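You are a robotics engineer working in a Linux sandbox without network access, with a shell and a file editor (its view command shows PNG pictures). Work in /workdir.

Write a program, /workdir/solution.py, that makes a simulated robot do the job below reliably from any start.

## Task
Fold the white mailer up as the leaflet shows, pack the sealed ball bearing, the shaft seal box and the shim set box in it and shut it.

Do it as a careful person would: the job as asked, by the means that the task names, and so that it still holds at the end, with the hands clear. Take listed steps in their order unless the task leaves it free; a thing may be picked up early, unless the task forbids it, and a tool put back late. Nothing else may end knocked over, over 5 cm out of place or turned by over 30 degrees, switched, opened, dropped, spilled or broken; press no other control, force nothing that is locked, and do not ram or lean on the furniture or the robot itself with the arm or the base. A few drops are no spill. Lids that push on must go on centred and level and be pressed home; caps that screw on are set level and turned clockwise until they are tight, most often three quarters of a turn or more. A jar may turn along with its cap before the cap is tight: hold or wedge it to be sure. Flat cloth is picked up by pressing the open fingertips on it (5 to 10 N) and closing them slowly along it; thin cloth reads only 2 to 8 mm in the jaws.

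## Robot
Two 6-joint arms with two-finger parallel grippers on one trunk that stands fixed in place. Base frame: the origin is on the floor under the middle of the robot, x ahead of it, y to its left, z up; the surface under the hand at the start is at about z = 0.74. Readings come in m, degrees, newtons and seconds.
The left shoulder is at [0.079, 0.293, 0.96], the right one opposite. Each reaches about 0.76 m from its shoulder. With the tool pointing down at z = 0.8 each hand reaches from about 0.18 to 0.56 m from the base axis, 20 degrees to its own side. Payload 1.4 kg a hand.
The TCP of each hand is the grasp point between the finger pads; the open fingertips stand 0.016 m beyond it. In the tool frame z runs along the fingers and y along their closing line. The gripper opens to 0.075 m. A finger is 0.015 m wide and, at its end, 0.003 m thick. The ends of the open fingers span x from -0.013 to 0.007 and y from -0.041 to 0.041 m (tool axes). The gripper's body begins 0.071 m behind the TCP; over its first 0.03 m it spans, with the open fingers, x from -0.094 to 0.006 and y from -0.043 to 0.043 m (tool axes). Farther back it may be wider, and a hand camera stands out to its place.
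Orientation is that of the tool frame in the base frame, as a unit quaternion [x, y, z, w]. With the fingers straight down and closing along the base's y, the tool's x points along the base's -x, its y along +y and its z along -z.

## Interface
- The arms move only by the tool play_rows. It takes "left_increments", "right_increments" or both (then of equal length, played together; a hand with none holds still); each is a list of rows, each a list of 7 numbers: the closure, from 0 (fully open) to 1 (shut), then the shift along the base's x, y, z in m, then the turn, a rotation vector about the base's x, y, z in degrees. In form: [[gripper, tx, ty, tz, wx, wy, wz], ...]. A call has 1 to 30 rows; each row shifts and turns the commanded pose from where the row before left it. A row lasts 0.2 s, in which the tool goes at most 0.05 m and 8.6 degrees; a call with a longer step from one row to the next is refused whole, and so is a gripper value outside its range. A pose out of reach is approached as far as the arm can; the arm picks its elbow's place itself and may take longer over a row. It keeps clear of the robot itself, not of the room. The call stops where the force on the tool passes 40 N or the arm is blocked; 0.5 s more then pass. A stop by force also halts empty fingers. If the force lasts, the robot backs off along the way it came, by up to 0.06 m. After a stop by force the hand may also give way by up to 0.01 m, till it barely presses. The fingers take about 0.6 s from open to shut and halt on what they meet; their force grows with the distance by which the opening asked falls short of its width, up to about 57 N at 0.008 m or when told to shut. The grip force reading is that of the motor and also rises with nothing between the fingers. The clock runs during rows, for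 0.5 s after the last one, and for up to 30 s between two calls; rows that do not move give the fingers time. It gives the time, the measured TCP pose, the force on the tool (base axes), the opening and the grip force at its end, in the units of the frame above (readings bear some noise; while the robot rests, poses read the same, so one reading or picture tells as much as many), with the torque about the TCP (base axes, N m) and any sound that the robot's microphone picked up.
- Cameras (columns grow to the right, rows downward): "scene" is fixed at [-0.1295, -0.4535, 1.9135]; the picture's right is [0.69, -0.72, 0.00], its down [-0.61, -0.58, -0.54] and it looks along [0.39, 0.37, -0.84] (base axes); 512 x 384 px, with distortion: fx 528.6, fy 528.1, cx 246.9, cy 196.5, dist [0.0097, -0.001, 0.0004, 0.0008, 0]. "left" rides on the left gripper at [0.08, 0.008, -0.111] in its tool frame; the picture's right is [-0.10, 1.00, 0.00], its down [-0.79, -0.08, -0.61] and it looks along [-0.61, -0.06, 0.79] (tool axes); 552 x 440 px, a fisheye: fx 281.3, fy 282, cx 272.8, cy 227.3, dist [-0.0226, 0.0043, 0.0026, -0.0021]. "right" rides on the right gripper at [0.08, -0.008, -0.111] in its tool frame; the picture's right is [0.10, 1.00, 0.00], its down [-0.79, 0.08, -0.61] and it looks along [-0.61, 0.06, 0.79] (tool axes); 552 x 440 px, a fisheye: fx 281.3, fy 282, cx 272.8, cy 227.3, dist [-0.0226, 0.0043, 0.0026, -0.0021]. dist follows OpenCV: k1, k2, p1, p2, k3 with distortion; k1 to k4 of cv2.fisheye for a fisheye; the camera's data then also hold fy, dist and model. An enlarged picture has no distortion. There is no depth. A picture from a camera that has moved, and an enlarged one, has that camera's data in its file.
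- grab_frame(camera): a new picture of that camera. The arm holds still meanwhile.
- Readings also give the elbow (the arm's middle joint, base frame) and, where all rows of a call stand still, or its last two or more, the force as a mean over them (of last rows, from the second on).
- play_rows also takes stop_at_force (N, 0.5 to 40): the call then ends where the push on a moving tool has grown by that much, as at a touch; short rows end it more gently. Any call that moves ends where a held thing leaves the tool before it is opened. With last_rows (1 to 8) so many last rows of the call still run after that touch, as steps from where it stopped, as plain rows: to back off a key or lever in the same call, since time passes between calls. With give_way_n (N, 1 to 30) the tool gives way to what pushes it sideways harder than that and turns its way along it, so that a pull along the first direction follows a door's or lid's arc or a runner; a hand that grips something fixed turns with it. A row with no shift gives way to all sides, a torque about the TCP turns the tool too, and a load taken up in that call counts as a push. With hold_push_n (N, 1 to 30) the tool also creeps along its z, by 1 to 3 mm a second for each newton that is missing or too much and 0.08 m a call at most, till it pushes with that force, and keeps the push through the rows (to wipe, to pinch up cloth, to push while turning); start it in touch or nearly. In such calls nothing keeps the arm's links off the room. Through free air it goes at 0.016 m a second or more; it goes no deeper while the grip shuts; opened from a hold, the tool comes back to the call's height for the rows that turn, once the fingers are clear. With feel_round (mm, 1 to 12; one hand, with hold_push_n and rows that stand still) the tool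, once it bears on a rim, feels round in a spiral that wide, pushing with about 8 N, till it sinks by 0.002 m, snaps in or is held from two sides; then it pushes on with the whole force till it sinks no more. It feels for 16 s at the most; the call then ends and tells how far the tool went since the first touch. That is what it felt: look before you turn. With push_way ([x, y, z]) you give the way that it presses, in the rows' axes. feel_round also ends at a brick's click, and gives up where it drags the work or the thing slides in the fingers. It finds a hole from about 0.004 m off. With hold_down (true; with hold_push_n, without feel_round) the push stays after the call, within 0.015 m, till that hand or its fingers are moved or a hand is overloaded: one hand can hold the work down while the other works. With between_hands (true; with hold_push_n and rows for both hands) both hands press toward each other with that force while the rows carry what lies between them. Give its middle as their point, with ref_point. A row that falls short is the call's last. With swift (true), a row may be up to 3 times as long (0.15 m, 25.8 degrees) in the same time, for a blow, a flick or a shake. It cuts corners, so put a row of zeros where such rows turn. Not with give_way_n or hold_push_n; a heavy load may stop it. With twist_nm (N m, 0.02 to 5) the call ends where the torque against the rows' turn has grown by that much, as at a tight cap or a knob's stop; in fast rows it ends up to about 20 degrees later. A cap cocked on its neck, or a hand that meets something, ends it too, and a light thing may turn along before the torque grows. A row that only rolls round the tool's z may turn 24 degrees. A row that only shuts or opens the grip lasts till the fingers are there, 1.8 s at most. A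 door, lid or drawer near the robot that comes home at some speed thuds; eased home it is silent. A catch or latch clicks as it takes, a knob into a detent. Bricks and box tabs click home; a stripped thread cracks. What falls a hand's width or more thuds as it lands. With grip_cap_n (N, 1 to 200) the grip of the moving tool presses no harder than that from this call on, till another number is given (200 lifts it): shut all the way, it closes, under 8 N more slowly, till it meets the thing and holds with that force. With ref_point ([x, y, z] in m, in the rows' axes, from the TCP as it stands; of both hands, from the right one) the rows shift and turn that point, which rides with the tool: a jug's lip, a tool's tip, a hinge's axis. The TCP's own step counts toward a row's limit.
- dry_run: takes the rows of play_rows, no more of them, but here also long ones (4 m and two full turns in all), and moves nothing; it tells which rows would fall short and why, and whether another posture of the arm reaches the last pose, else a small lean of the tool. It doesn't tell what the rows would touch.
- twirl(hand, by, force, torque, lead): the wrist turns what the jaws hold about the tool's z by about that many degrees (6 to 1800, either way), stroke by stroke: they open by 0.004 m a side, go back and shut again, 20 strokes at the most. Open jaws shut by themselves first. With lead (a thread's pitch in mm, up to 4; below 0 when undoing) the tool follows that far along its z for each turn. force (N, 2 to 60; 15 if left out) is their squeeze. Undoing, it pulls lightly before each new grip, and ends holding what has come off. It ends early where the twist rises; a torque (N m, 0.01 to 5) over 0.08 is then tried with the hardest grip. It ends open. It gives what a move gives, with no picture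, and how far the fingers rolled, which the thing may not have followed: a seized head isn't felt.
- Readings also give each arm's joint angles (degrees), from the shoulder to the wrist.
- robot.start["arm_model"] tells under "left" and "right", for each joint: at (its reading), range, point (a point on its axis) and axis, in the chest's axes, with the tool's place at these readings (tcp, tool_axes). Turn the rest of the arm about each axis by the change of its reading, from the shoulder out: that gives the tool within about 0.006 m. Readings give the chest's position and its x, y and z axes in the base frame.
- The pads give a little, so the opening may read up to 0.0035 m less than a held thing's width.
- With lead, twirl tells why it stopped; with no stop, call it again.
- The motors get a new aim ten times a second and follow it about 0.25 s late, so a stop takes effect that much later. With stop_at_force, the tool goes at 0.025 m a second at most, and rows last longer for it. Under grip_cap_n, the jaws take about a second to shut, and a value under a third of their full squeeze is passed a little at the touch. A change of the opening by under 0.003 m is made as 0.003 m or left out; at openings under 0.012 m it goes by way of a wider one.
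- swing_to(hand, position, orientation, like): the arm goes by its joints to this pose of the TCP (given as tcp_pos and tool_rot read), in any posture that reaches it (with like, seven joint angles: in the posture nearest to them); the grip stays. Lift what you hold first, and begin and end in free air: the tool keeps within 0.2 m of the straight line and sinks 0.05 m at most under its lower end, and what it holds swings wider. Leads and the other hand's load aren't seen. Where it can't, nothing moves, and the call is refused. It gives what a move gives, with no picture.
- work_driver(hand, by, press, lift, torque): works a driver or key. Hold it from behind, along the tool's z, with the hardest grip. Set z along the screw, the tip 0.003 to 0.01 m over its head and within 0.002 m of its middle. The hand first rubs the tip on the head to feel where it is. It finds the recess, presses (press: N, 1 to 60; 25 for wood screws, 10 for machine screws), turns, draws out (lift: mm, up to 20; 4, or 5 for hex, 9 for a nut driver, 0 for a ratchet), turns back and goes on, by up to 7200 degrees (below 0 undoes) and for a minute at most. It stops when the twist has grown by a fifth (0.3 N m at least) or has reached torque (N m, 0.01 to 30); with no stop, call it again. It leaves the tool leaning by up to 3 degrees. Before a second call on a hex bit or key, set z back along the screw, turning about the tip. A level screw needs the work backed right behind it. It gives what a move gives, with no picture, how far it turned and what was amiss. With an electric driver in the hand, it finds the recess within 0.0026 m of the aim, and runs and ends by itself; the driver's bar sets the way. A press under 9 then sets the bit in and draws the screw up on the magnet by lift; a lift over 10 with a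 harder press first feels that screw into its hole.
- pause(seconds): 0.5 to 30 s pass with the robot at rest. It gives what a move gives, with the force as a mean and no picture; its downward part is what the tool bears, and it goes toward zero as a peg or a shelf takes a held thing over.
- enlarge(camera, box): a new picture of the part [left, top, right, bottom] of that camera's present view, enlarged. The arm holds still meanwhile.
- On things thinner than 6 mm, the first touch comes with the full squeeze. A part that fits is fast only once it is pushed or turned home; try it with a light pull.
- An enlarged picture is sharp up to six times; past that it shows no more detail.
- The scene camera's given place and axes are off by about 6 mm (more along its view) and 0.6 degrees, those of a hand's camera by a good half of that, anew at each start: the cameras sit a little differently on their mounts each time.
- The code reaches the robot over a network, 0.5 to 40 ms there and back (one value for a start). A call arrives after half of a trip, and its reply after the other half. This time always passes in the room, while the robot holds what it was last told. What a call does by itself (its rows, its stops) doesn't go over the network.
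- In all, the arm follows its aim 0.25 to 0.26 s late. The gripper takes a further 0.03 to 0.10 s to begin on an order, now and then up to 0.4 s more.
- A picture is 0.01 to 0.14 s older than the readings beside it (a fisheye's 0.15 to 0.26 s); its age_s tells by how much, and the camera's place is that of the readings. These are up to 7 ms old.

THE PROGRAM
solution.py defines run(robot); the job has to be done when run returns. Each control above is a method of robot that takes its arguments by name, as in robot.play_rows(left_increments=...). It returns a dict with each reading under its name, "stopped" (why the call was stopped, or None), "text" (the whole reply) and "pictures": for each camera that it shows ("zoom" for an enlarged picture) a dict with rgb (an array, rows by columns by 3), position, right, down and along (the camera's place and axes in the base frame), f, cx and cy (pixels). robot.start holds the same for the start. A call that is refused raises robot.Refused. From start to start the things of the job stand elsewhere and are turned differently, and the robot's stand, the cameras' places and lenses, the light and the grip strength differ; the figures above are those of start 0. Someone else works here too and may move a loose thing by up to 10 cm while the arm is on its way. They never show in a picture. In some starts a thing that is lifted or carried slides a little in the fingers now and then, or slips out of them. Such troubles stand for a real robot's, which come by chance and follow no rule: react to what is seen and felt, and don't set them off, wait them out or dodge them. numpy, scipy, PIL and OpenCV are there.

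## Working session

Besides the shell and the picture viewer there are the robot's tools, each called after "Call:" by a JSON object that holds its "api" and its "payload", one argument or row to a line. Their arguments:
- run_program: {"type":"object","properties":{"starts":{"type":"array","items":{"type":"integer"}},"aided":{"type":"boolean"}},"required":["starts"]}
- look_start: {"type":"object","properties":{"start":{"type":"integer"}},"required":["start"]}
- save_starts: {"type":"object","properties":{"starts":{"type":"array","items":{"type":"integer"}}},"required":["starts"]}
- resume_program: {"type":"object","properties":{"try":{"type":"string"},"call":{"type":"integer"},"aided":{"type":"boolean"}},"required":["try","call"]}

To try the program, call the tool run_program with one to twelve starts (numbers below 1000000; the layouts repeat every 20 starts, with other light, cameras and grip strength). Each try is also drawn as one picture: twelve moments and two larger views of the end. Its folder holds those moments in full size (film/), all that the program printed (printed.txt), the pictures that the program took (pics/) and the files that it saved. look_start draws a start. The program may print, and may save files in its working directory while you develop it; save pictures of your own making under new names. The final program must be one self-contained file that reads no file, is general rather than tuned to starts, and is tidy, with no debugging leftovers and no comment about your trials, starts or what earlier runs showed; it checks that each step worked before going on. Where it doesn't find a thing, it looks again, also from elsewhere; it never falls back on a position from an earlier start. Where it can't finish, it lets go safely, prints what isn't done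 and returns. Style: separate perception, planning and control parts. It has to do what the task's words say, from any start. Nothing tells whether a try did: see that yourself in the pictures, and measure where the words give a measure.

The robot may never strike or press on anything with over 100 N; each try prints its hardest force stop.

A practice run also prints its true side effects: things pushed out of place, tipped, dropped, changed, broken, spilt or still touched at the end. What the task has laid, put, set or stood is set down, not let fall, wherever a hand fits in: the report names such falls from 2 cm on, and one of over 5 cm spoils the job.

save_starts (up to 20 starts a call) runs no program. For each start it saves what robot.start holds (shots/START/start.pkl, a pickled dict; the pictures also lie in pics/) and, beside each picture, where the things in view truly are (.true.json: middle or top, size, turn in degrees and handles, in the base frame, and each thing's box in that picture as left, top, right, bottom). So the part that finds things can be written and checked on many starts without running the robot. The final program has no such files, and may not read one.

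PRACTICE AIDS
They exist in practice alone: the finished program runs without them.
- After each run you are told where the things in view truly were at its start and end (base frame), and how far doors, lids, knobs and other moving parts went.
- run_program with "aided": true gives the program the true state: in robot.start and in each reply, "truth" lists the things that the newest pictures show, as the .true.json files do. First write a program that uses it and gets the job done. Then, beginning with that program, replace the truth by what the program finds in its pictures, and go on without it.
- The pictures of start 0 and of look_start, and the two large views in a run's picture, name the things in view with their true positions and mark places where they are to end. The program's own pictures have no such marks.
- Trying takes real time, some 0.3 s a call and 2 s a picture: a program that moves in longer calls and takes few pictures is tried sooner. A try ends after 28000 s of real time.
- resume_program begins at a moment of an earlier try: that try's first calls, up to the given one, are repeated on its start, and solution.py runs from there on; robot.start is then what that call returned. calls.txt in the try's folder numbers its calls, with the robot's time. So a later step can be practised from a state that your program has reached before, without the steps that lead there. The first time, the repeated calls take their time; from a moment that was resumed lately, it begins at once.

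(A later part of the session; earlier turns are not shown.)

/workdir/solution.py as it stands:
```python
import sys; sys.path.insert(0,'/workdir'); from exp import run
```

```bash
cd /workdir && cat src/f_job.py exp.py
```

```text
PARK = {hand: Station(np.eye(4), hand).pose(tool(30, 10), [330, -240, 960]) for hand in HANDS}
SLANT = tool(90, 30)
SET_TIME = 6
NIP = 15


class Job:
    """The steps of the job."""

    def __init__(self, arms, eyes):
        self.arms = arms
        self.eyes = eyes

    def station(self, hand):
        return Station(self.eyes.frame, hand)

    def route(self, hand, way, height=105):
        """The ways up from where the hand is, across above that height (mm) and down to a pose."""
        level = TABLE + height * MM
        up, over = self.arms.aim(hand).copy(), way.pose.copy()
        for p in (up, over):
            p[2, 3] += max(0, level - apply(p, np.array(TIP) * MM)[2])
        ease = [Way(pose(place=[0, 0, min(rest, over[2, 3] - way.pose[2, 3])]) @ way.pose, step=step)
                for rest, step in ((0.025, 25), (0.008, 10), (0, 4))]
        return [Way(up, load=NO_LOAD), Way(over, gap=way.gap, free=True, step=40), *ease, Way(rows=2)]

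    def go(self, ways, height=105):
        """Brings free hands to the ends of these ways."""
        self.arms.move({hand: self.route(hand, way, height) for hand, way in ways.items()})
        self.arms.settle(*ways)

    def park(self, *hands):
        self.arms.move({hand: self.route(hand, Way(PARK[hand])) for hand in hands})
        for hand in hands:
            self.arms.resume(hand)

    def hold(self, hand, u, v, rot=SLANT, force=18, brace=0 * Z, other=None, height=105, z=CARD):
        """Presses the card down with one hand, while the other goes to its own start."""
        above, press = self.station(hand).hold(u, v, rot, force, brace, z)
        self.go({hand: above, **({OTHER[hand]: other} if other else {})}, height)
        self.arms.move({hand: press})

    def let_go(self, *hands):
        lifted = {hand: pose(place=[0, 0, 0.015]) @ self.arms.aim(hand) for hand in hands}
        self.arms.move({hand: [Way(load=NO_LOAD, rows=3), Way(lifted[hand], step=8)] for hand in hands})

    def pry(self, hand, plan):
        """Pries a flat panel up. A finger that has lost the edge shoots ahead, and tries again."""
        beside, bear, rise, off = plan
        for _ in range(4):
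            self.arms.move({hand: bear})
            if self.arms.follow(hand, rise, stray=12):
                return self.arms.move({hand: off})
            self.arms.move({hand: [Way(pose(place=[0, 0, 0.02]) @ self.arms.aim(hand), load=NO_LOAD, rows=3)]})
            self.go({hand: beside}, 30)
        raise Trouble("a panel would not lift")

    def survey(self):
        """Finds the blank, and looks at it from several sides to learn the arms' errors."""
        for rot, place in SURVEY:
            shift = pose(place=[0, 0 if self.eyes.frame is None else 0.6 * self.eyes.frame[1, 3], 0])
            self.arms.move({hand: [Way(Station(shift, hand).pose(rot, place), gap=OPEN, free=True, step=40), Way(rows=3)]
                            for hand in HANDS})
            for hand in HANDS:
                self.arms.resume(hand)
                self.eyes.sight_blank(hand)
        if self.eyes.frame is None or not self.eyes.calibrate():
            raise Trouble("the blank was not seen well enough")

    def inspect(self, expect={}):
        """Looks at the mailer with both hands."""
        vantage = VANTAGE if self.eyes.angles["right outer wall"] < 45 else LID_VANTAGE
        self.arms.move({hand: self.route(hand, self.station(hand).way(*vantage, gap=OPEN)) for hand in HANDS})
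        for hand in HANDS:
            self.arms.resume(hand)
        if not self.eyes.look(expect):
            raise Trouble("the mailer was lost from sight")

    def raise_wing(self):
        pry, under, over, away = self.station("right").wing_lift()
        self.hold("left", 185, -60, tool(90, 38, 10), 17, 2.5 * V, pry[0], 60)
        self.pry("right", pry)
        self.arms.move({"right": under})
        self.arms.follow("right", over)
        self.arms.move({"right": away})
        self.let_go("left")
        self.inspect({"right lid wing": 52})

    def fold_back_wall(self):
        hand = "right"
        reach, over, back, away = self.station(hand).back_fold(self.eyes.angles["right lid wing"])
        self.hold("left", -18, -45, tool(90, 30, 10), other=reach[0], height=60)
        self.arms.move({hand: reach[1:]})
        self.arms.settle(hand)
        self.arms.move({hand: [Way(gap=0, rows=3)]})
        self.arms.follow(hand, over, hold=SET_TIME)
        self.arms.move({hand: back})
        self.arms.move({hand: away})
        self.let_go("left")
        self.inspect({"back wall": 77, "lid": -60, "right lid wing": 42, "left back ear": -10, "right back ear": -10})

    def drag(self, goal, u=-10, v=140):
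        """Slides the blank to a pose under a fingertip of each hand."""
        start, rot = self.eyes.frame, tool(-20, 0, 0)
        holds = {hand: self.station(hand).hold(u, -v, rot, 5) for hand in HANDS}
        self.go({hand: holds[hand][0] for hand in HANDS})
        self.arms.move({hand: holds[hand][1] for hand in HANDS})
        distance, angle = apart(start, goal)
        shares = spaced(0, 1, 1 / max(3, distance / 0.012, angle / 3))
        self.arms.move({hand: slide(hand, [blend(start, goal, t) for t in (0, *shares)], u, -v, rot, 5) for hand in HANDS})
        self.let_go(*HANDS)
        self.eyes.frame = goal
        self.inspect()

    def start_front_wall(self, hand="right"):
        above, stand, nip, roll, off = self.station(hand).front_start()
        self.park(OTHER[hand])
        self.go({hand: above}, 60)
        self.arms.move({hand: stand})
        self.arms.move({hand: nip}, grip_cap_n=NIP)
        self.arms.move({hand: roll})
        self.arms.move({hand: off})
        self.inspect({"front wall": 19})

    def fold_front_wall(self, hand="right"):
        under, over, away = self.station(hand).front_lift()
        self.hold(OTHER[hand], 20, -50, tool(90, 36), 23, -1.5 * U, under[0], 60)
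        self.arms.move({hand: under[1:]}, grip_cap_n=200)
        self.arms.follow(hand, over, hold=SET_TIME)
        self.arms.move({hand: away})
        self.let_go(OTHER[hand])
        self.inspect({"front wall": 85, "left front ear": -10, "right front ear": -10})

    def fold_ears(self, hand):
        self.hold(OTHER[hand], 0, -195, tool(-10), 10)
        for wall in ("front", "back"):
            angles = self.eyes.angles
            reach, pinch, over, away = self.station(hand).ear_twist(wall, angles[wall + " wall"], angles[f"{hand} {wall} ear"])
            self.go({hand: reach[0]}, 85)
            self.arms.move({hand: reach[1:]})
            self.arms.move({hand: [pinch]})
            self.arms.follow(hand, over, 8, 2)
            self.arms.move({hand: away})
        self.let_go(OTHER[hand])
        self.inspect({f"{hand} {wall} ear": 85 for wall in ("front", "back")})

    def roll_side(self, hand):
        other, angles = OTHER[hand], self.eyes.angles
        pry, under, rise, sink, home = self.station(hand).side_roll()
        self.hold(other, 0, -45, SLANT, 20, 2.5 * V, pry[0])
        self.pry(hand, pry)
        self.arms.move({hand: under})
        self.arms.follow(hand, rise)
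        self.let_go(other)
        reach, draw, away = self.station(other).steady(angles["back wall"], angles[other + " back ear"])
        first = angles[other + " outer wall"] < 45
        if first:
            self.go({other: reach[0]}, 85)
            self.arms.move({other: reach[1:] + draw})
        self.arms.follow(hand, sink)
        self.arms.move({hand: home})
        self.lock_side(hand)
        if first:
            self.arms.move({other: away})
        self.press_side(hand, first)

    def lock_side(self, hand):
        for squeeze in (7.5, 10, 7.5, 13):
            clicks = self.arms.clicks
            tip = apply(inverse(self.eyes.frame) @ self.arms.where(hand), np.array(TIP) * MM)
            self.eyes.frame = self.eyes.frame @ pose(place=[0, tip[1] - SIGN[hand] * 95 * MM, 0])
            rise, shut, stroke = self.station(hand).side_lock(squeeze)
            self.arms.move({hand: rise})
            self.arms.move({hand: shut}, grip_cap_n=squeeze)
            self.arms.move({hand: stroke})
            if self.arms.clicks > clicks:
                return
        raise Trouble("the tabs of a side wall would not click home")

    def press_side(self, hand, first):
        out, above, press = self.station(hand).side_press()
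        self.arms.move({hand: out})
        self.park(OTHER[hand])
        self.go({hand: above}, 80)
        self.arms.move({hand: press}, grip_cap_n=200)
        self.let_go(hand)
        self.eyes.angles.update({f"{hand} {part}": 90 for part in ("outer wall", "wall top", "inner wall", "front ear", "back ear")})
        self.inspect({"front wall": 89, "back wall": 89})

    def hold_rim(self, hand, other, height):
        self.hold(hand, -5, -94, tool(0, 35, 0), 18, other=other, height=height, z=RIM)

    def pack(self, part):
        hand, arm = part.hand, self.arms.arm[part.hand]
        grasp, lean = min(grasps(part, self.eyes.items[part.name]), key=lambda found: arm.strain(found[0]) + found[1] / 100)
        above, down, along, up = self.station(hand).set_down(part, lean)
        self.park(OTHER[hand])
        self.go({hand: Way(pose(place=[0, 0, 0.03]) @ grasp, gap=OPEN)}, 170)
        self.arms.move({hand: [Way(grasp, step=6), Way(rows=2)]})
        self.arms.move({hand: [Way(gap=0), Way(rows=6)]}, grip_cap_n=part.squeeze)
        self.go({hand: above}, 150)
        self.arms.move({hand: down + along})
        self.arms.move({hand: [Way(gap=self.arms.opening(hand) + 8, rows=1), Way(rows=3), up]})

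    def twist_wing(self, hand):
        reach, pinch, over, away = self.station(hand).wing_twist(self.eyes.angles, self.eyes.angles[hand + " lid wing"])
        self.hold_rim(OTHER[hand], reach[0], 170)
        self.arms.move({hand: reach[1:]}, grip_cap_n=200)
        self.arms.move({hand: [pinch]})
        self.arms.follow(hand, over, 8, SET_TIME)
        self.arms.move({hand: away})
        self.let_go(OTHER[hand])
        self.inspect({hand + " lid wing": 74, "lid": -60})

    def twist_tuck(self, hand="right"):
        beyond, draw, pinch, over, up, away = self.station(hand).tuck_twist(self.eyes.angles)
        self.hold_rim(OTHER[hand], beyond, 190)
        self.arms.move({hand: draw})
        self.arms.move({hand: [pinch]})
        self.arms.follow(hand, over, 7, 2)
        self.arms.move({hand: up + [Way(rows=10)]})
        self.arms.move({hand: away})
        self.let_go(OTHER[hand])
        self.inspect({"lid": -8, "tuck": 60})

    def shut(self, hand="right"):
        other, angles = OTHER[hand], self.eyes.angles
        tuck, lid = self.station(hand).on_tuck, self.station(other).on_lid
        start, rest = angles["back wall"] + angles["lid"], angles["tuck"]

        def bent(slope):
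            return ramp(slope, (start, 85), (115, 88), (135, 98), (146, 113), (153, 112), (160, 104))

        def effort(angle):
            return np.clip((angle - rest) / (116 - rest), 0, 1)

        self.go({hand: tuck(start, rest, 12), other: lid(start, 25)}, 250)
        self.arms.move({hand: [tuck(start, rest, step=4)] + [tuck(start, a, effort=effort(a)) for a in spaced(rest, 85, 5)]})
        for first, last in ((start, 110), (110, 128), (128, 146), (146, 153), (153, 160)):
            slopes = spaced(first, last, 2.5)
            self.arms.move({hand: [tuck(s, bent(s), effort=effort(bent(s))) for s in slopes],
                            other: [lid(s, ramp(s, (start, 20), (112, 0)), ramp(s, (112, 0), (140, 2.5))) for s in slopes]})
        self.arms.move({hand: [tuck(160, 104, 15, rows=3), Way(pose(place=[0, 0, 0.03]) @ tuck(160, 104, 30).pose)]})
        self.arms.move({other: [lid(s, force=3) for s in spaced(160, 180, 2.5)]})
        self.arms.move({other: [lid(180, force=10, rows=4), Way(rows=25)]})
        self.let_go(other)
        self.inspect({"lid": 89})
from lab import *
def stages(L):
    J=L.job
    return ([] if L.tap.sim else [('survey',J.survey),('drag0',lambda:J.drag(pose(place=[.325,0,.74])))])+[('wing',J.raise_wing),('back',J.fold_back_wall),('drag',lambda:J.drag(pose(place=[.372,0,.74]))),('nip',J.start_front_wall),('front',J.fold_front_wall),
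            ('earsR',J.fold_ears,'right'),('earsL',J.fold_ears,'left'),('rollL',J.roll_side,'left'),('rollR',J.roll_side,'right'),
            ('shim',J.pack,PARTS[0]),('seal',J.pack,PARTS[1]),('bearing',J.pack,PARTS[2]),('wingL',J.twist_wing,'left'),('wingR',J.twist_wing,'right'),('tuck',J.twist_tuck),('shut',J.shut)]
UPTO='rollR'; WATCH=None
OK=dict(nip=lambda a:a['front wall']>12,wing=lambda a:a['right lid wing']>35,back=lambda a:a['back wall']>65,front=lambda a:a['front wall']>65,
        earsR=lambda a:min(a['right front ear'],a['right back ear'])>60,earsL=lambda a:min(a['left front ear'],a['left back ear'])>60,
        rollL=lambda a:a['left inner wall']>75 and a['left wall top']>75,rollR=lambda a:a['right inner wall']>75)
def fix(L):
    L.eyes.angles['right lid wing']=abs(L.tap.truth['right lid wing']['now'])
    for h in HANDS: L.arms.arm[h].lost=True; L.arms.resume(h)
def run(robot):
    L=Lab(robot,watch=WATCH)
    try:
        if L.tap.resumed: fix(L)
        for n,f,*a in stages(L):
            L.stage(n,f,*a)
            if n==UPTO or (n==L.done[-1] and not OK.get(n,lambda a:True)({k:t.get("now") for k,t in L.tap.truth.items()})): break
    except Trouble as e: L.tap.p('TROUBLE',e)
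    finally: L.tap.save()
ITEMS=[('sealed ball bearing',(.477,.334),0),('shaft seal box',(.584,-.193),-78),('shim set box',(.42,-.291),17)]
if __name__=='__main__':
    import sim,argparse
    p=argparse.ArgumentParser(); p.add_argument('first'); p.add_argument('last',nargs='?'); p.add_argument('-q',action='store_true'); p.add_argument('-v',default='-35,30'); a=p.parse_args()
    S=sim.Sim(pose=(.325,0,0),items=ITEMS); S.view=eval(a.v); L=Lab(S); L.draw=not a.q; L.quiet=a.q; st=stages(L); names=[s[0] for s in st]; i=names.index(a.first); j=names.index(a.last or a.first)
    if a.first=='shim':
        for n,x in zip(S.hinges,[dict(F=89,B=89,L=-63,T=0,rW=42,lW=0).get(n,90) for n in S.hinges]):
            k=S.hinges.index(n); S.d.qpos[S.ha[k]]=S.rest[k]=np.radians(x); S.anchor[k]=0; S.sg[k]=1 if x>=0 else -1; S.emax[k]=np.radians(45 if x else 6)
        S.latched={'l','r'}; S.d.joint('card').qpos[0]=.375; S.m.qpos_spring[S.ha]=S.rest; S.step(10); L.eyes.look()
    elif i:
        c,d=pickle.load(open(f'/workdir/ck/sim_{names[i-1]}.pkl','rb')); S.load(d); L.restore(c); L.eyes.look(); L.tap.angles(L.shown)
    try:
        for n,f,*k in st[i:j+1]:
            L.stage(n,f,*k)
            if not OK.get(n,lambda a:True)(L.eyes.angles): break
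    finally: L.tap.save()
```

```bash
cd /workdir && cat lab.py sim.py
```

```text
"""dev harness: loads src/ parts, adds truth-based eyes, logging, checkpoints"""
import sys,glob,pickle,os,time,copy,inspect
sys.path.insert(0,'/workdir')
for _f in sorted(glob.glob('/workdir/src/[a-z]_*.py')): exec(compile(open(_f).read(),_f,'exec'),globals())
import dev
np.set_printoptions(precision=0,suppress=True,linewidth=170,floatmode='fixed')
AB=lambda n:''.join(w[0] for w in n.split()).upper()
class Tap:
    """wraps the robot: counts calls, logs notes and pictures"""
    def __init__(s,robot,out=None):
        s.robot=robot; s.Refused=robot.Refused; s.start=dict(robot.start); s.n=0; s.log=[]; s.truth={}; s.sim=bool(robot.start.get('sim')); s.tag=''; s.last=s.start; s.probe=None
        s.f=out or (sys.stdout if s.sim else open('log.txt','w')); s.resumed=s.start['time']>1 and not s.sim; s.seen={}; s.looks=[]
        s.upd(s.start)
    def p(s,*a): print(*a,file=s.f,flush=True)
    def upd(s,r):
        for t in r.get('truth') or []:
            n=t['name'].replace('white mailer ','').replace('tuck flap','tuck'); s.truth[n]=t
    def __getattr__(s,name):
        if name.startswith('__'): raise AttributeError(name)
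        def call(**k):
            r=getattr(s.robot,name)(**k); s.n+=1; s.upd(r); lite={a:b for a,b in r.items() if a not in('pictures','truth')}
            if name in('grab_frame','enlarge'): s.log.append(('pic',k['camera'],dict(list(r['pictures'].values())[0]),r.get('truth'),s.last,s.tag))
            elif name!='dry_run':
                s.last=lite; s.log.append(('move',lite,name,s.tag,k,s.probe() if s.probe else None))
                note=[x for x in r['text'].split('\n') if x and not x.startswith(('left_','right_','chest','time')) and 'allow a turn' not in x and 'stops so far' not in x]
                if note or r['stopped']: s.p('  NOTE',s.n,str(note)[:200],[(a,b) for a,b in r.items() if not a.startswith(('left','right','chest','time','text','stopped','pictures','truth'))])
            return r
        return call
    def angles(s,before=None):
        if 'white mailer' not in s.truth: return ''
        t=s.truth['white mailer']; now={AB(n):round(x['now']) for n,x in sorted(s.truth.items()) if 'now' in x}
        now['box']=f"{t['centre'][0]*1e3:.0f},{t['centre'][1]*1e3:.0f},{t['centre'][2]*1e3-741:.0f},y{(t['yaw']+270)%360-180:.0f},t{t['tilt']:.0f}"
        for n in ('sealed ball bearing','shaft seal box','shim set box'):
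            if n in s.truth:
                p=apply(inverse(dev.box_frame(s.truth)),s.truth[n]['centre'])/MM
                if abs(p[0])<70 and abs(p[1])<100: now[n.split()[1]]=f"{p[0]:.0f},{p[1]:.0f},{p[2]:.0f}"
        old=before if before is not None else {}
        ch={k:v for k,v in now.items() if (v!=old.get(k) if isinstance(v,str) else abs(v-old.get(k,0))>1.5)}; old.update(ch)
        return ' '.join(f'{k}={v}' for k,v in ch.items())
    def save(s):
        if s.sim:
            ims=[]
            for l in s.log:
                if l[0]=='pic' and l[2]['rgb'] is not None: im=l[2]['rgb'].copy(); cv2.putText(im,l[5],(4,16),0,.5,(255,255,0),1); ims.append(im)
            if ims: dev.montage(ims[::max(1,-(-len(ims)//12))][-12:],4,'/workdir/tmp/a.png',.85)
        else: pickle.dump((s.start,s.log),open('log.pkl','wb')); pickle.dump(s.looks,open('looks.pkl','wb'))
_jf=Arm.joints_for; WORST={}
def _jf2(s,*a):
    q,m=_jf(s,*a)
    if m>1.5e-3 and m>WORST.get(s.hand,(0,))[0]: WORST[s.hand]=(round(float(m),3),np.degrees(q).round().astype(int).tolist())
    return q,m
Arm.joints_for=_jf2
class TruthEyes:
    def __init__(s,tap): s.tap=tap; s.read()
    def read(s):
        s.frame=dev.box_frame(s.tap.truth); s.angles={n:s.tap.truth.get(n,{}).get('now',0.) for n in PANELS if n!='floor'}
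        s.items={n:pose(rot_z(t['yaw']),t['centre']) for n,t in s.tap.truth.items() if n in('sealed ball bearing','shaft seal box','shim set box')}
    def look(s,*a,**k):
        s.tap.upd(dict(truth=s.tap.robot.truth(),time=0)); s.read(); return True
class Lab:
    """runs stages of the Job with per-call logging"""
    def __init__(s,robot,watch=None,out=None):
        s.tap=Tap(robot,out); s.arms=Arms(s.tap); s.done=[]; s.shown={}; s.watch=watch; s.draw=False; s.quiet=False; s.name=''
        s.no=0 if s.tap.sim else int(os.getcwd().split('start')[-1].split('_')[0])
        if s.tap.sim: FLEX[:]=0; DROOP[:]=0; robot.arms=s.arms
        s.eyes=TruthEyes(s.tap) if s.tap.sim else Eyes(s.arms); s.job=Job(s.arms,s.eyes)
        if s.tap.resumed:
            c=pickle.load(open(s.nearest(s.tap.start),'rb')); s.restore(c); s.tap.upd(s.tap.start)
        s.tap.probe=lambda:{h:{k:copy.deepcopy(v) for k,v in s.arms.arm[h].__dict__.items() if k not in('chain','trail','errors')} for h in HANDS}
        play=s.arms.play; look=s.eyes.look
        def logged(rows,**k):
            ok=play(rows,**k); fr=[f for f in inspect.stack(0) if f.filename.endswith(('_job.py','exp.py','solution.py'))]
            if not any(f.function=='settle' for f in inspect.stack(0)[:3]): s.see(f'{fr[0].function}:{fr[0].lineno}'+''.join(f" x{f.frame.f_locals['effort']:.1f}{f.frame.f_locals['lead']:+.0f}" for f in inspect.stack(0) if f.function=='follow') if fr else '',list(rows),fr[0].function if fr else '')
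            return ok
        def looked(*a,**k):
            t=time.process_time(); before=(s.eyes.frame,dict(s.eyes.angles),a,k); ok=look(*a,**k); f=s.eyes.last; T=s.tap.truth
            s.tap.looks.append((s.tap.n,before,[v.place for v in f.views],{h:s.arms.arm[h].errors for h in HANDS},dict(s.eyes.white)))
            d=inverse(dev.box_frame(T))@f.frame if 'white mailer' in T else np.eye(4)
            s.tap.p(f'  LOOK[{s.tap.n}] {ok} m{f.matched} sp{f.spread[:2].max():.1f} at {f.frame[0,3]*1e3:.0f},{f.frame[1,3]*1e3:.0f},y{heading(f.frame):.0f} off {d[0,3]*1e3:.0f},{d[1,3]*1e3:.0f},y{heading(d):.1f}',' '.join(f"{AB(n)}={x:.0f}/{T.get(n,{}).get('now',0):.0f}" for n,x in f.angles.items() if abs(x-T.get(n,{}).get('now',0))>3 or (a and n in a[0])),f'{time.process_time()-t:.1f}s')
            return ok
        s.arms.play=logged
        if not s.tap.sim: s.eyes.look=looked
    def key(s,r): return '%.1f_%d'%(r['time'],abs(round(1e3*(r['left_tcp_pos'][0]+3*r['right_tcp_pos'][1]))))
    def nearest(s,r):
        t,k=map(float,s.key(r).split('_')); far=lambda f:(lambda a:abs(float(a[1])-t)*10+abs(float(a[2])-k))(os.path.basename(f)[:-4].split('_'))
        return min(glob.glob(f'/workdir/ck/{s.no}_*_*.pkl'),key=lambda f:(round(far(f)/3),-os.path.getmtime(f)))
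    def state(s): return dict(arms={h:{k:v for k,v in s.arms.arm[h].__dict__.items() if k!='chain'} for h in HANDS},done=list(s.done),truth=s.tap.truth,n=s.tap.n,reply=s.tap.last,eyes={} if s.tap.sim else {k:v for k,v in s.eyes.__dict__.items() if k not in('arms','look','last','lens','views')},job={k:v for k,v in s.job.__dict__.items() if k not in('arms','eyes')})
    def restore(s,c):
        for h in HANDS: s.arms.arm[h].__dict__.update(c['arms'][h])
        s.done=c['done']; s.tap.truth=c['truth']; s.tap.n=s.tap.start['n0']=c['n']; s.arms.reply=c['reply']; s.eyes.__dict__.update(c.get('eyes',{})); s.job.__dict__.update(c.get('job',{}))
    def see(s,tag,hands,fn):
        s.tap.tag=tag; a=s.arms; t=lambda P:apply(inverse(s.eyes.frame)@P,np.array(TIP)*MM)/MM; moving=fn in('go','park','let_go','hold','inspect','survey')
        if s.eyes.frame is None or (fn in('survey','inspect','let_go','park') and not WORST and not s.tap.sim): return
        if s.tap.sim:
            s.tap.upd(dict(truth=s.tap.robot.truth(),time=0))
            if s.draw and not moving: s.tap.grab_frame(camera='scene')
        elif s.watch and not moving: s.tap.grab_frame(camera={'other':OTHER[hands[0]],'own':hands[0]}.get(s.watch,s.watch))
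        rep=s.tap.robot.report() if s.tap.sim else ''; i=lambda v:','.join(f'{x:.0f}' for x in v+.001)
        line=f"[{s.tap.n}] {tag.split(':')[-1] if not moving else fn} "+' '.join(f"{h[0]}({i(t(a.where(h)))}) e({i(t(a.where(h))-t(a.aim(h)))}) w{a.opening(h):.0f}" for h in hands)+' '+s.tap.angles(s.shown)+' '+rep+(f' REACH {WORST}' if WORST else '')
        if not s.quiet or WORST or 'WARN' in rep: s.tap.p(line)
        WORST.clear()
    def stage(s,name,fn,*a):
        if name in s.done: return
        s.tap.p('--',name); fn(*a); s.done.append(name); s.tap.tag=name+' end'; s.tap.sim and s.eyes.look(); os.makedirs('/workdir/ck',exist_ok=True)
        if not s.tap.sim:
            s.arms.wait(.5); pickle.dump(s.state(),open(f"/workdir/ck/{s.no}_{s.key(s.arms.reply)}.pkl",'wb'))
        else: pickle.dump((s.state(),s.tap.robot.snap()),open(f'/workdir/ck/sim_{name}.pkl','wb'))
        s.tap.p(f'== {name} done: call {s.tap.n} t={s.arms.reply["time"]:.0f}',s.tap.angles())
"""own rough offline model (from measurements) with a fake robot API, for checking motions"""
import mujoco, pickle, copy
from dev import *
from model import PANELS, NAMES, TH
from scipy.spatial import ConvexHull
f=lambda v:' '.join(f'{x:.6g}' for x in np.ravel(v))
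def boxv(a,b): return np.array([[x,y,z] for x in (a[0],b[0]) for y in (a[1],b[1]) for z in (a[2],b[2])],float)
def cylv(c,r,z0,z1,n=10): return np.array([[c[0]+r*np.cos(t),c[1]+r*np.sin(t),z] for t in np.arange(n)*2*np.pi/n for z in (z0,z1)])
FING=np.array([(-5,0,16),(7,0,16),(-5,2.6,16),(7,2.6,16),(7,0,-60),(7,24,-48),(7,24,-60),(-85,0,-52),(-85,24,-52),(-85,0,-60),(-85,24,-60)],float)
HAND={'palm':boxv((-94,-43,-88),(6,43,-62)),'motor':cylv((-44.5,0),29,-200,-88),'stick':boxv((-16,-5,-116),(70,5,-106)),'cam':boxv((68,-14,-124),(96,14,-96))}
HL={'F':190,'B':190,'L':175,'T':165,'FE':57,'BE':57,'O':123,'I':117,'W':110}
class Refused(Exception): pass
class Sim:
    Refused=Refused
    def __init__(s,pose=(.33,0,0),err=0.,seed=0,share=.62,stiff=1.15,mu=.7,items=(),start=11):
        rng=np.random.default_rng(seed); st=pickle.load(open(f'/workdir/shots/{start}/start.pkl','rb')); s.model=st['arm_model']
        s.kin={h:Kin(st['arm_model'][h],np.array([0,0,.96])) for h in HANDS}; s.share=share
        s.off={h:np.radians(rng.normal(0,1,6)*err*np.array([.15,.1,.12,.3,.3,.3])) for h in HANDS}
        s.V={}; A=[]; act=[]; eq=[]; W=[]
        def mesh(n,V,extra=''): s.V[n]=np.array(V); A.append(f'<mesh name="{n}" vertex="{f(V)}"/>'); return f'<geom name="{n}" type="mesh" mesh="{n}" {extra}/>'
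        for h,bit in zip(HANDS,(2,4)):
            K=s.kin[h]; x=''; ct=f'contype="{bit}" conaffinity="1" priority="1"'
            for j in range(6):
                x+=f'<body name="{h}{j}" gravcomp="1"><inertial pos="{f(K.pt[min(j+1,5)])}" mass="{[.5,1,.7,.3,.3,.4][j]}" diaginertia=".001 .001 .001"/><joint name="{h}{j}" pos="{f(K.pt[j])}" axis="{f(K.ax[j])}" armature=".03" damping="{[5,5,5,1,1,1][j]}" frictionloss="{DEAD[j]*KP[j]}" solimpfriction=".999 .9999 .001" solreffriction=".004 1"/>'
                act.append(f'<position name="{h}{j}" joint="{h}{j}" kp="{KP[j]}"/>')
            for n,V in HAND.items(): x+=mesh(f'{h[0]}_{n}',ap(K.M,V/1e3),ct+' friction=".5"')
            for sg,n in ((1,'p'),(-1,'m')):
                x+=f'<body name="{h}{n}" gravcomp="1"><inertial pos="{f(K.M[:3,3])}" mass=".05" diaginertia="1e-5 1e-5 1e-5"/><joint name="{h}{n}" type="slide" axis="{f(sg*K.M[:3,1])}" range="0 .0375" solreflimit=".004 1" solimplimit=".99 .999 .001" damping="300" armature=".2"/>'+mesh(f'{h[0]}_f{n}',ap(K.M,FING*[1,sg,1]/1e3),ct+f' friction="{mu} .005" condim="4"')+'</body>'
                act.append(f'<position name="{h}{n}" joint="{h}{n}" kp="14000" forcerange="-57 57"/>')
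            eq.append(f'<joint joint1="{h}p" joint2="{h}m" solref=".004 1" solimp=".99 .999 .001"/>'); W.append(x+'</body>'*6)
        s.hinges=[n for n in PANELS if n!='base']; s.M0=np.array([stiff*HL[n if n in HL else ('I' if n[1:]=='T' else n[1:])]/1e3 for n in s.hinges]); s.k=s.M0/np.radians(6); s.emax=np.full(len(s.k),np.radians(6))
        def body(n):
            par,pt,ax,out=PANELS[n]; V=np.array([(u/1e3,v/1e3,z) for u,v in out for z in (0,TH)])
            if n[1:] in ('T','I'): V[:,1]=np.sign(V[:,1])*np.clip(abs(V[:,1]),*((.1615,.1679) if n[1]=='T' else (.168,.2287)))
            g=mesh('c_'+n,V,'density="1750" friction=".43"')
            if par is None: x=f'<body name="base" gravcomp=".9" pos="{pose[0]} {pose[1]} .74" euler="0 0 {np.radians(pose[2])}"><joint type="free" name="card" armature="0"/>'
            else:
                k=s.k[s.hinges.index(n)]; x=f'<body name="{n}" gravcomp=".9"><joint name="{n}" pos="{pt[0]/1e3} {pt[1]/1e3} {TH/2}" axis="{ax[0]} {ax[1]} 0" stiffness="{k}" damping="{k*.1}" armature="2e-5" frictionloss="{k*.06}" solimpfriction=".9999 .9999 .001" solreffriction=".004 1" range="-2.2 3.08"/>'
            return x+g+''.join(body(c) for c in PANELS if PANELS[c][0]==n)+'</body>'
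        W.append(body('base')); s.items=[i[0] for i in items]
        for n,p,yaw in items:
            V,ms={'sealed ball bearing':(cylv((0,0),27.5,-10,10,16),.2),'shaft seal box':(boxv((-25,-25,-9),(25,25,9)),.03),'shim set box':(boxv((-35,-20,-8.5),(35,20,8.5)),.05)}[n]
            W.append(f'<body name="{n}" pos="{p[0]} {p[1]} .7505" euler="0 0 {np.radians(yaw)}"><freejoint/>'+mesh('i_'+n,V/1e3,f'mass="{ms}" friction=".45"')+'</body>')
        xml=f'''<mujoco><compiler angle="radian" autolimits="true"/><option timestep=".001" integrator="implicitfast" cone="elliptic" impratio="10"/><default><geom solref=".005 1" solimp=".98 .995 .001"/></default><asset>{''.join(A)}</asset>
<worldbody><geom name="table" type="plane" size="1 1 .1" pos="0 0 .74" friction=".43"/>{''.join(W)}</worldbody><contact>{''.join(f'<exclude body1="base" body2="{a}{b}"/>' for a in 'lr' for b in ('FE','BE'))}</contact><equality>{''.join(eq)}</equality><actuator>{''.join(act)}</actuator></mujoco>'''
        s.m=m=mujoco.MjModel.from_xml_string(xml); s.d=d=mujoco.MjData(m)
        s.qa={h:[m.joint(f'{h}{j}').qposadr[0] for j in range(6)] for h in HANDS}; s.ca={h:m.actuator(f'{h}0').id for h in HANDS}
        s.ha=np.array([m.joint(n).qposadr[0] for n in s.hinges]); s.hj=np.array([m.joint(n).id for n in s.hinges]); s.hd=m.jnt_dofadr[s.hj]; n=len(s.ha); s.rest=np.zeros(n); s.anchor=np.zeros(n); s.sg=np.ones(n); s.latched=set()
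        s.q={h:s.kin[h].q0.copy() for h in HANDS}; s.cmd={h:s.kin[h].M.copy() for h in HANDS}; s.w={h:.0375 for h in HANDS}
        for h in HANDS:
            d.qpos[s.qa[h]]=s.off[h]; d.ctrl[s.ca[h]:s.ca[h]+6]=s.off[h]; d.ctrl[s.ca[h]+6:s.ca[h]+8]=.0375
            for n in 'pm': d.qpos[m.joint(h+n).qposadr[0]]=.0375
        s.ims=[]; s.touch={}; s.view=(-35,30); s.warn=set(); s.step(5); s.start=dict(s.read(),arm_model=s.model,truth=s.truth(),sim=True)
    def step(s,n=1):
        m,d=s.m,s.d
        for _ in range(n):
            mujoco.mj_step(m,d,20); th=d.qpos[s.ha]; y=np.radians(17)
            flip=(th-s.rest)*s.sg<-y; s.anchor[flip]=s.rest[flip]; s.sg[flip]*=-1
            s.rest=s.sg*np.maximum(s.sg*s.rest,s.sg*s.anchor+s.share*(s.sg*(th-s.anchor)-y)); m.qpos_spring[s.ha]=s.rest
            s.emax=np.maximum(s.emax,abs(th-s.rest)); k=s.M0*(.75+.25*s.emax/np.radians(45))/s.emax; m.jnt_stiffness[s.hj]=k; m.dof_damping[s.hd]=k*.1+2e-3; m.dof_frictionloss[s.hd]=k*.06
            for sd in 'lr':
                ix=[s.hinges.index(sd+c) for c in 'OTI']
                if sd not in s.latched and th[ix].sum()>4.3:
                    p=ap(inv(s.body('base')),ap(s.body(sd+'I'),[0,(.229 if sd=='l' else -.229),TH/2]))
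                    if abs(abs(p[1])-.0917)<.005 and p[2]<.008 and abs(th[ix[0]]-np.pi/2)<.12: s.latched.add(sd)
                if sd in s.latched:
                    m.qpos_spring[s.ha[ix]]=np.pi/2
                    for i in ix: m.jnt_stiffness[m.joint(s.hinges[i]).id]=5; m.dof_damping[m.joint(s.hinges[i]).dofadr[0]]=.05
    def contacts(s):
        out={}; F=np.zeros(6)
        for i in range(s.d.ncon):
            c=s.d.contact[i]; a,b=sorted(s.m.geom(g).name for g in c.geom)
            if b=='table' and a[0] in 'ci': continue
            mujoco.mj_contactForce(s.m,s.d,i,F); out[a+'|'+b]=out.get(a+'|'+b,0)+F[0]
        return out
    def body(s,n): b=s.d.body(n); return T(b.xmat.reshape(3,3),b.xpos)
    def read(s):
        r={'time':s.d.time,'stopped':None,'text':'','chest position':[0,0,.96]}
        for h in HANDS:
            q=s.d.qpos[s.qa[h]]+s.kin[h].q0-s.off[h]; M=s.kin[h].fk(q); a=np.zeros(7); a[J]=np.degrees(q)
            r.update({h+'_tcp_pos':M[:3,3].round(4),h+'_tool_rot':Rot.from_matrix(M[:3,:3]).as_quat(),h+'_joint angles':a.round(1),h+'_wrist_force':np.zeros(3),h+'_wrist_torque':np.zeros(3),h+'_gripper_width':round(float(s.d.joint(h+'p').qpos[0]+s.d.joint(h+'m').qpos[0]),4)})
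        return r
    def truth(s):
        B=s.body('base'); yaw=lambda M:float(np.degrees(np.arctan2(M[1,0],M[0,0])))
        t=[{'name':'white mailer','centre':ap(B,[0,0,TH/2]).round(3).tolist(),'yaw':round(yaw(B)-90),'tilt':round(np.degrees(np.arccos(min(1,B[2,2]))))}]
        t+=[{'name':'white mailer '+NAMES[n],'now':float(np.degrees(s.d.qpos[a]))} for n,a in zip(s.hinges,s.ha)]
        return t+[{'name':n,'centre':s.body(n)[:3,3].round(3).tolist(),'yaw':round(yaw(s.body(n))),'tilt':round(np.degrees(np.arccos(min(1,s.body(n)[2,2]))))} for n in s.items]
    def clear(s):
        segs={}
        for h in HANDS:
            M,p,a=s.kin[h].chain(s.q[h]); L=[(p[2],p[3],.035),(p[3],p[4],.04),(ap(M,[-.0445,0,-.19]),ap(M,[-.0445,0,-.09]),.03),(p[4],p[4]-a[4]*.05*np.sign(a[4]@(p[5]-p[4])),.035)]
            P=[(x+(y-x)*t,r) for x,y,r in L for t in np.linspace(0,1,6)]+[(x,0.) for x in ap(M,[[x,y,z] for x in (-.094,-.044,.006) for y in (-.043,0,.043) for z in (-.06,-.088)]+[[0,0,.016],[.04,0,-.111]])]+[(ap(M,[.082,0,-.111]),.014)]
            segs[h]=(np.array([x for x,r in P]),np.array([r for x,r in P]))
            X,r=segs[h]
            if ((X[:,0]-r<.165)&(X[:,2]-r<.895)).any(): s.warn.add('plank '+h)
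            if ((X[:,2]-r<.745)&(r>.02)).any(): s.warn.add('table '+h)
        (X,r),(Y,q)=segs['left'],segs['right']; return (np.linalg.norm(X[:,None]-Y,axis=2)-r[:,None]-q).min()
    def play_rows(s,left_increments=None,right_increments=None,grip_cap_n=None,**kw):
        rows={h:v for h,v in (('left',left_increments),('right',right_increments)) if v}; n=len(list(rows.values())[0]); d=s.d; gap=1
        for h in rows:
            if grip_cap_n: s.m.actuator_forcerange[s.ca[h]+6:s.ca[h]+8,0]=-min(57,grip_cap_n)
        for i in range(n):
            q0=dict(s.q); wg={}
            for h,R in rows.items():
                r=np.array(R[i]); C=s.cmd[h]; s.cmd[h]=T(rvd(r[4:])@C[:3,:3],C[:3,3]+r[1:4]); s.q[h],e=s.kin[h].ik(s.cmd[h],s.q[h]); wg[h]=(1-r[0])*.0375-(.004 if r[0]>=1 else 0)
                if e>2e-3: s.warn.add('reach '+h)
            for h in rows:
                if hasattr(s,'arms'): w,_=s.arms.arm[h].chain.torques(s.q[h],np.zeros(6)); ix=[s.m.joint(f'{h}{j}').dofadr[0] for j in range(6)]; s.m.dof_frictionloss[ix]=KP*np.radians(np.array([.42,.6,.75,.95,1.05,.75])+np.array([.06,.1,.06,.2,.2,.2])*abs(w-d.qfrc_actuator[ix]*.8))
            for k in range(10):
                for h in rows:
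                    d.ctrl[s.ca[h]:s.ca[h]+6]=q0[h]+(s.q[h]-q0[h])*(k+1)/10-s.kin[h].q0+s.off[h]; s.w[h]+=np.clip(wg[h]-s.w[h],-.00125,.00125); d.ctrl[s.ca[h]+6:s.ca[h]+8]=s.w[h]
                s.step()
            gap=min(gap,s.clear())
            for k,v in s.contacts().items(): s.touch[k]=max(v,s.touch.get(k,0))
        for k in range(25):
            for h in rows: s.w[h]+=np.clip(wg[h]-s.w[h],-.00125,.00125); d.ctrl[s.ca[h]+6:s.ca[h]+8]=s.w[h]
            s.step()
        if gap<.03: s.warn.add(f'arms {gap*1e3:.0f}')
        return s.read()
    def pause(s,seconds): s.step(10); return s.read()
    def grab_frame(s,camera): return dict(s.read(),truth=s.truth(),pictures={camera:{'rgb':s.render()}})
    def report(s):
        t=' '.join(f'{k.replace("c_","").replace("base","b").replace("table","tb").replace("_f","")}:{v:.0f}' for k,v in s.touch.items() if v>.5 and 'fm|' +k[-4:-2]+'fp' not in k)+(' WARN '+str(s.warn) if s.warn else ''); s.touch={}; s.warn=set(); return t
    def render(s,W=420,H=360,sc=900):
        az,el=np.radians(s.view); fw=np.array([np.cos(el)*np.cos(az),np.cos(el)*np.sin(az),-np.sin(el)]); rt=unit(np.cross(fw,[0,0,1])); R=np.array([rt,np.cross(fw,rt),fw]); c=s.body('base')[:3,3]+[.03,0,.07]
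        im=np.full((H,W,3),(50,95,65),np.uint8); zb=np.full((H,W),9.); idb=np.zeros((H,W),int)
        if not hasattr(s,'hull'): s.hull={n:ConvexHull(V) for n,V in s.V.items()}
        for gi,(n,V) in enumerate(s.V.items()):
            M=s.body(s.m.body(s.m.geom(n).bodyid[0]).name); X=(ap(M,V)-c)@R.T; P=X[:,:2]*sc+[W/2,H/2]; col=np.array({'c':(240,235,220),'l':(90,110,200),'r':(200,100,90),'i':(220,200,40)}[n[0]])
            for t,e in zip(s.hull[n].simplices,s.hull[n].equations):
                N=R@M[:3,:3]@e[:3]
                if N[2]>-1e-3: continue
                x0,y0=np.maximum(P[t].min(0).astype(int),0); x1,y1=np.minimum(P[t].max(0).astype(int)+2,[W,H])
                if x1<=x0 or y1<=y0: continue
                mk=np.zeros((y1-y0,x1-x0),np.uint8); cv2.fillConvexPoly(mk,((P[t]-[x0,y0])*16).astype(np.int32),1,shift=4); yy,xx=np.mgrid[y0:y1,x0:x1]
                z=np.clip(X[t[0],2]-(N[0]*(xx-P[t[0],0])+N[1]*(yy-P[t[0],1]))/sc/N[2],X[t,2].min(),X[t,2].max()); k=(mk>0)&(z<zb[y0:y1,x0:x1])
                zb[y0:y1,x0:x1][k]=z[k]; idb[y0:y1,x0:x1][k]=gi+1; im[y0:y1,x0:x1][k]=col*(.55+.45*max(0,N@unit([.4,-.6,-.7])))
        im[1:,1:][(idb[1:,1:]!=idb[:-1,1:])|(idb[1:,1:]!=idb[1:,:-1])]=20
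        return im
    KEEP=('rest','anchor','sg','latched','emax','q','cmd','w')
    def snap(s): return copy.deepcopy(dict(qpos=s.d.qpos,qvel=s.d.qvel,ctrl=s.d.ctrl,time=s.d.time,**{k:getattr(s,k) for k in s.KEEP}))
    def load(s,c):
        s.d.qpos[:]=c['qpos']; s.d.qvel[:]=c['qvel']; s.d.ctrl[:]=c['ctrl']; s.d.time=c['time']
        for k in s.KEEP: setattr(s,k,c[k])
        s.m.qpos_spring[s.ha]=s.rest; mujoco.mj_forward(s.m,s.d)
    def swing_to(s,hand,position,orientation,like=None): return s.read()
if __name__=='__main__':
    t=time.time(); s=Sim(); s.step(100); print(time.time()-t); t=time.time(); s.step(100); print('2 s sim:',time.time()-t,s.truth()[:3]); montage([s.render()],1,'/workdir/tmp/a.png')
```

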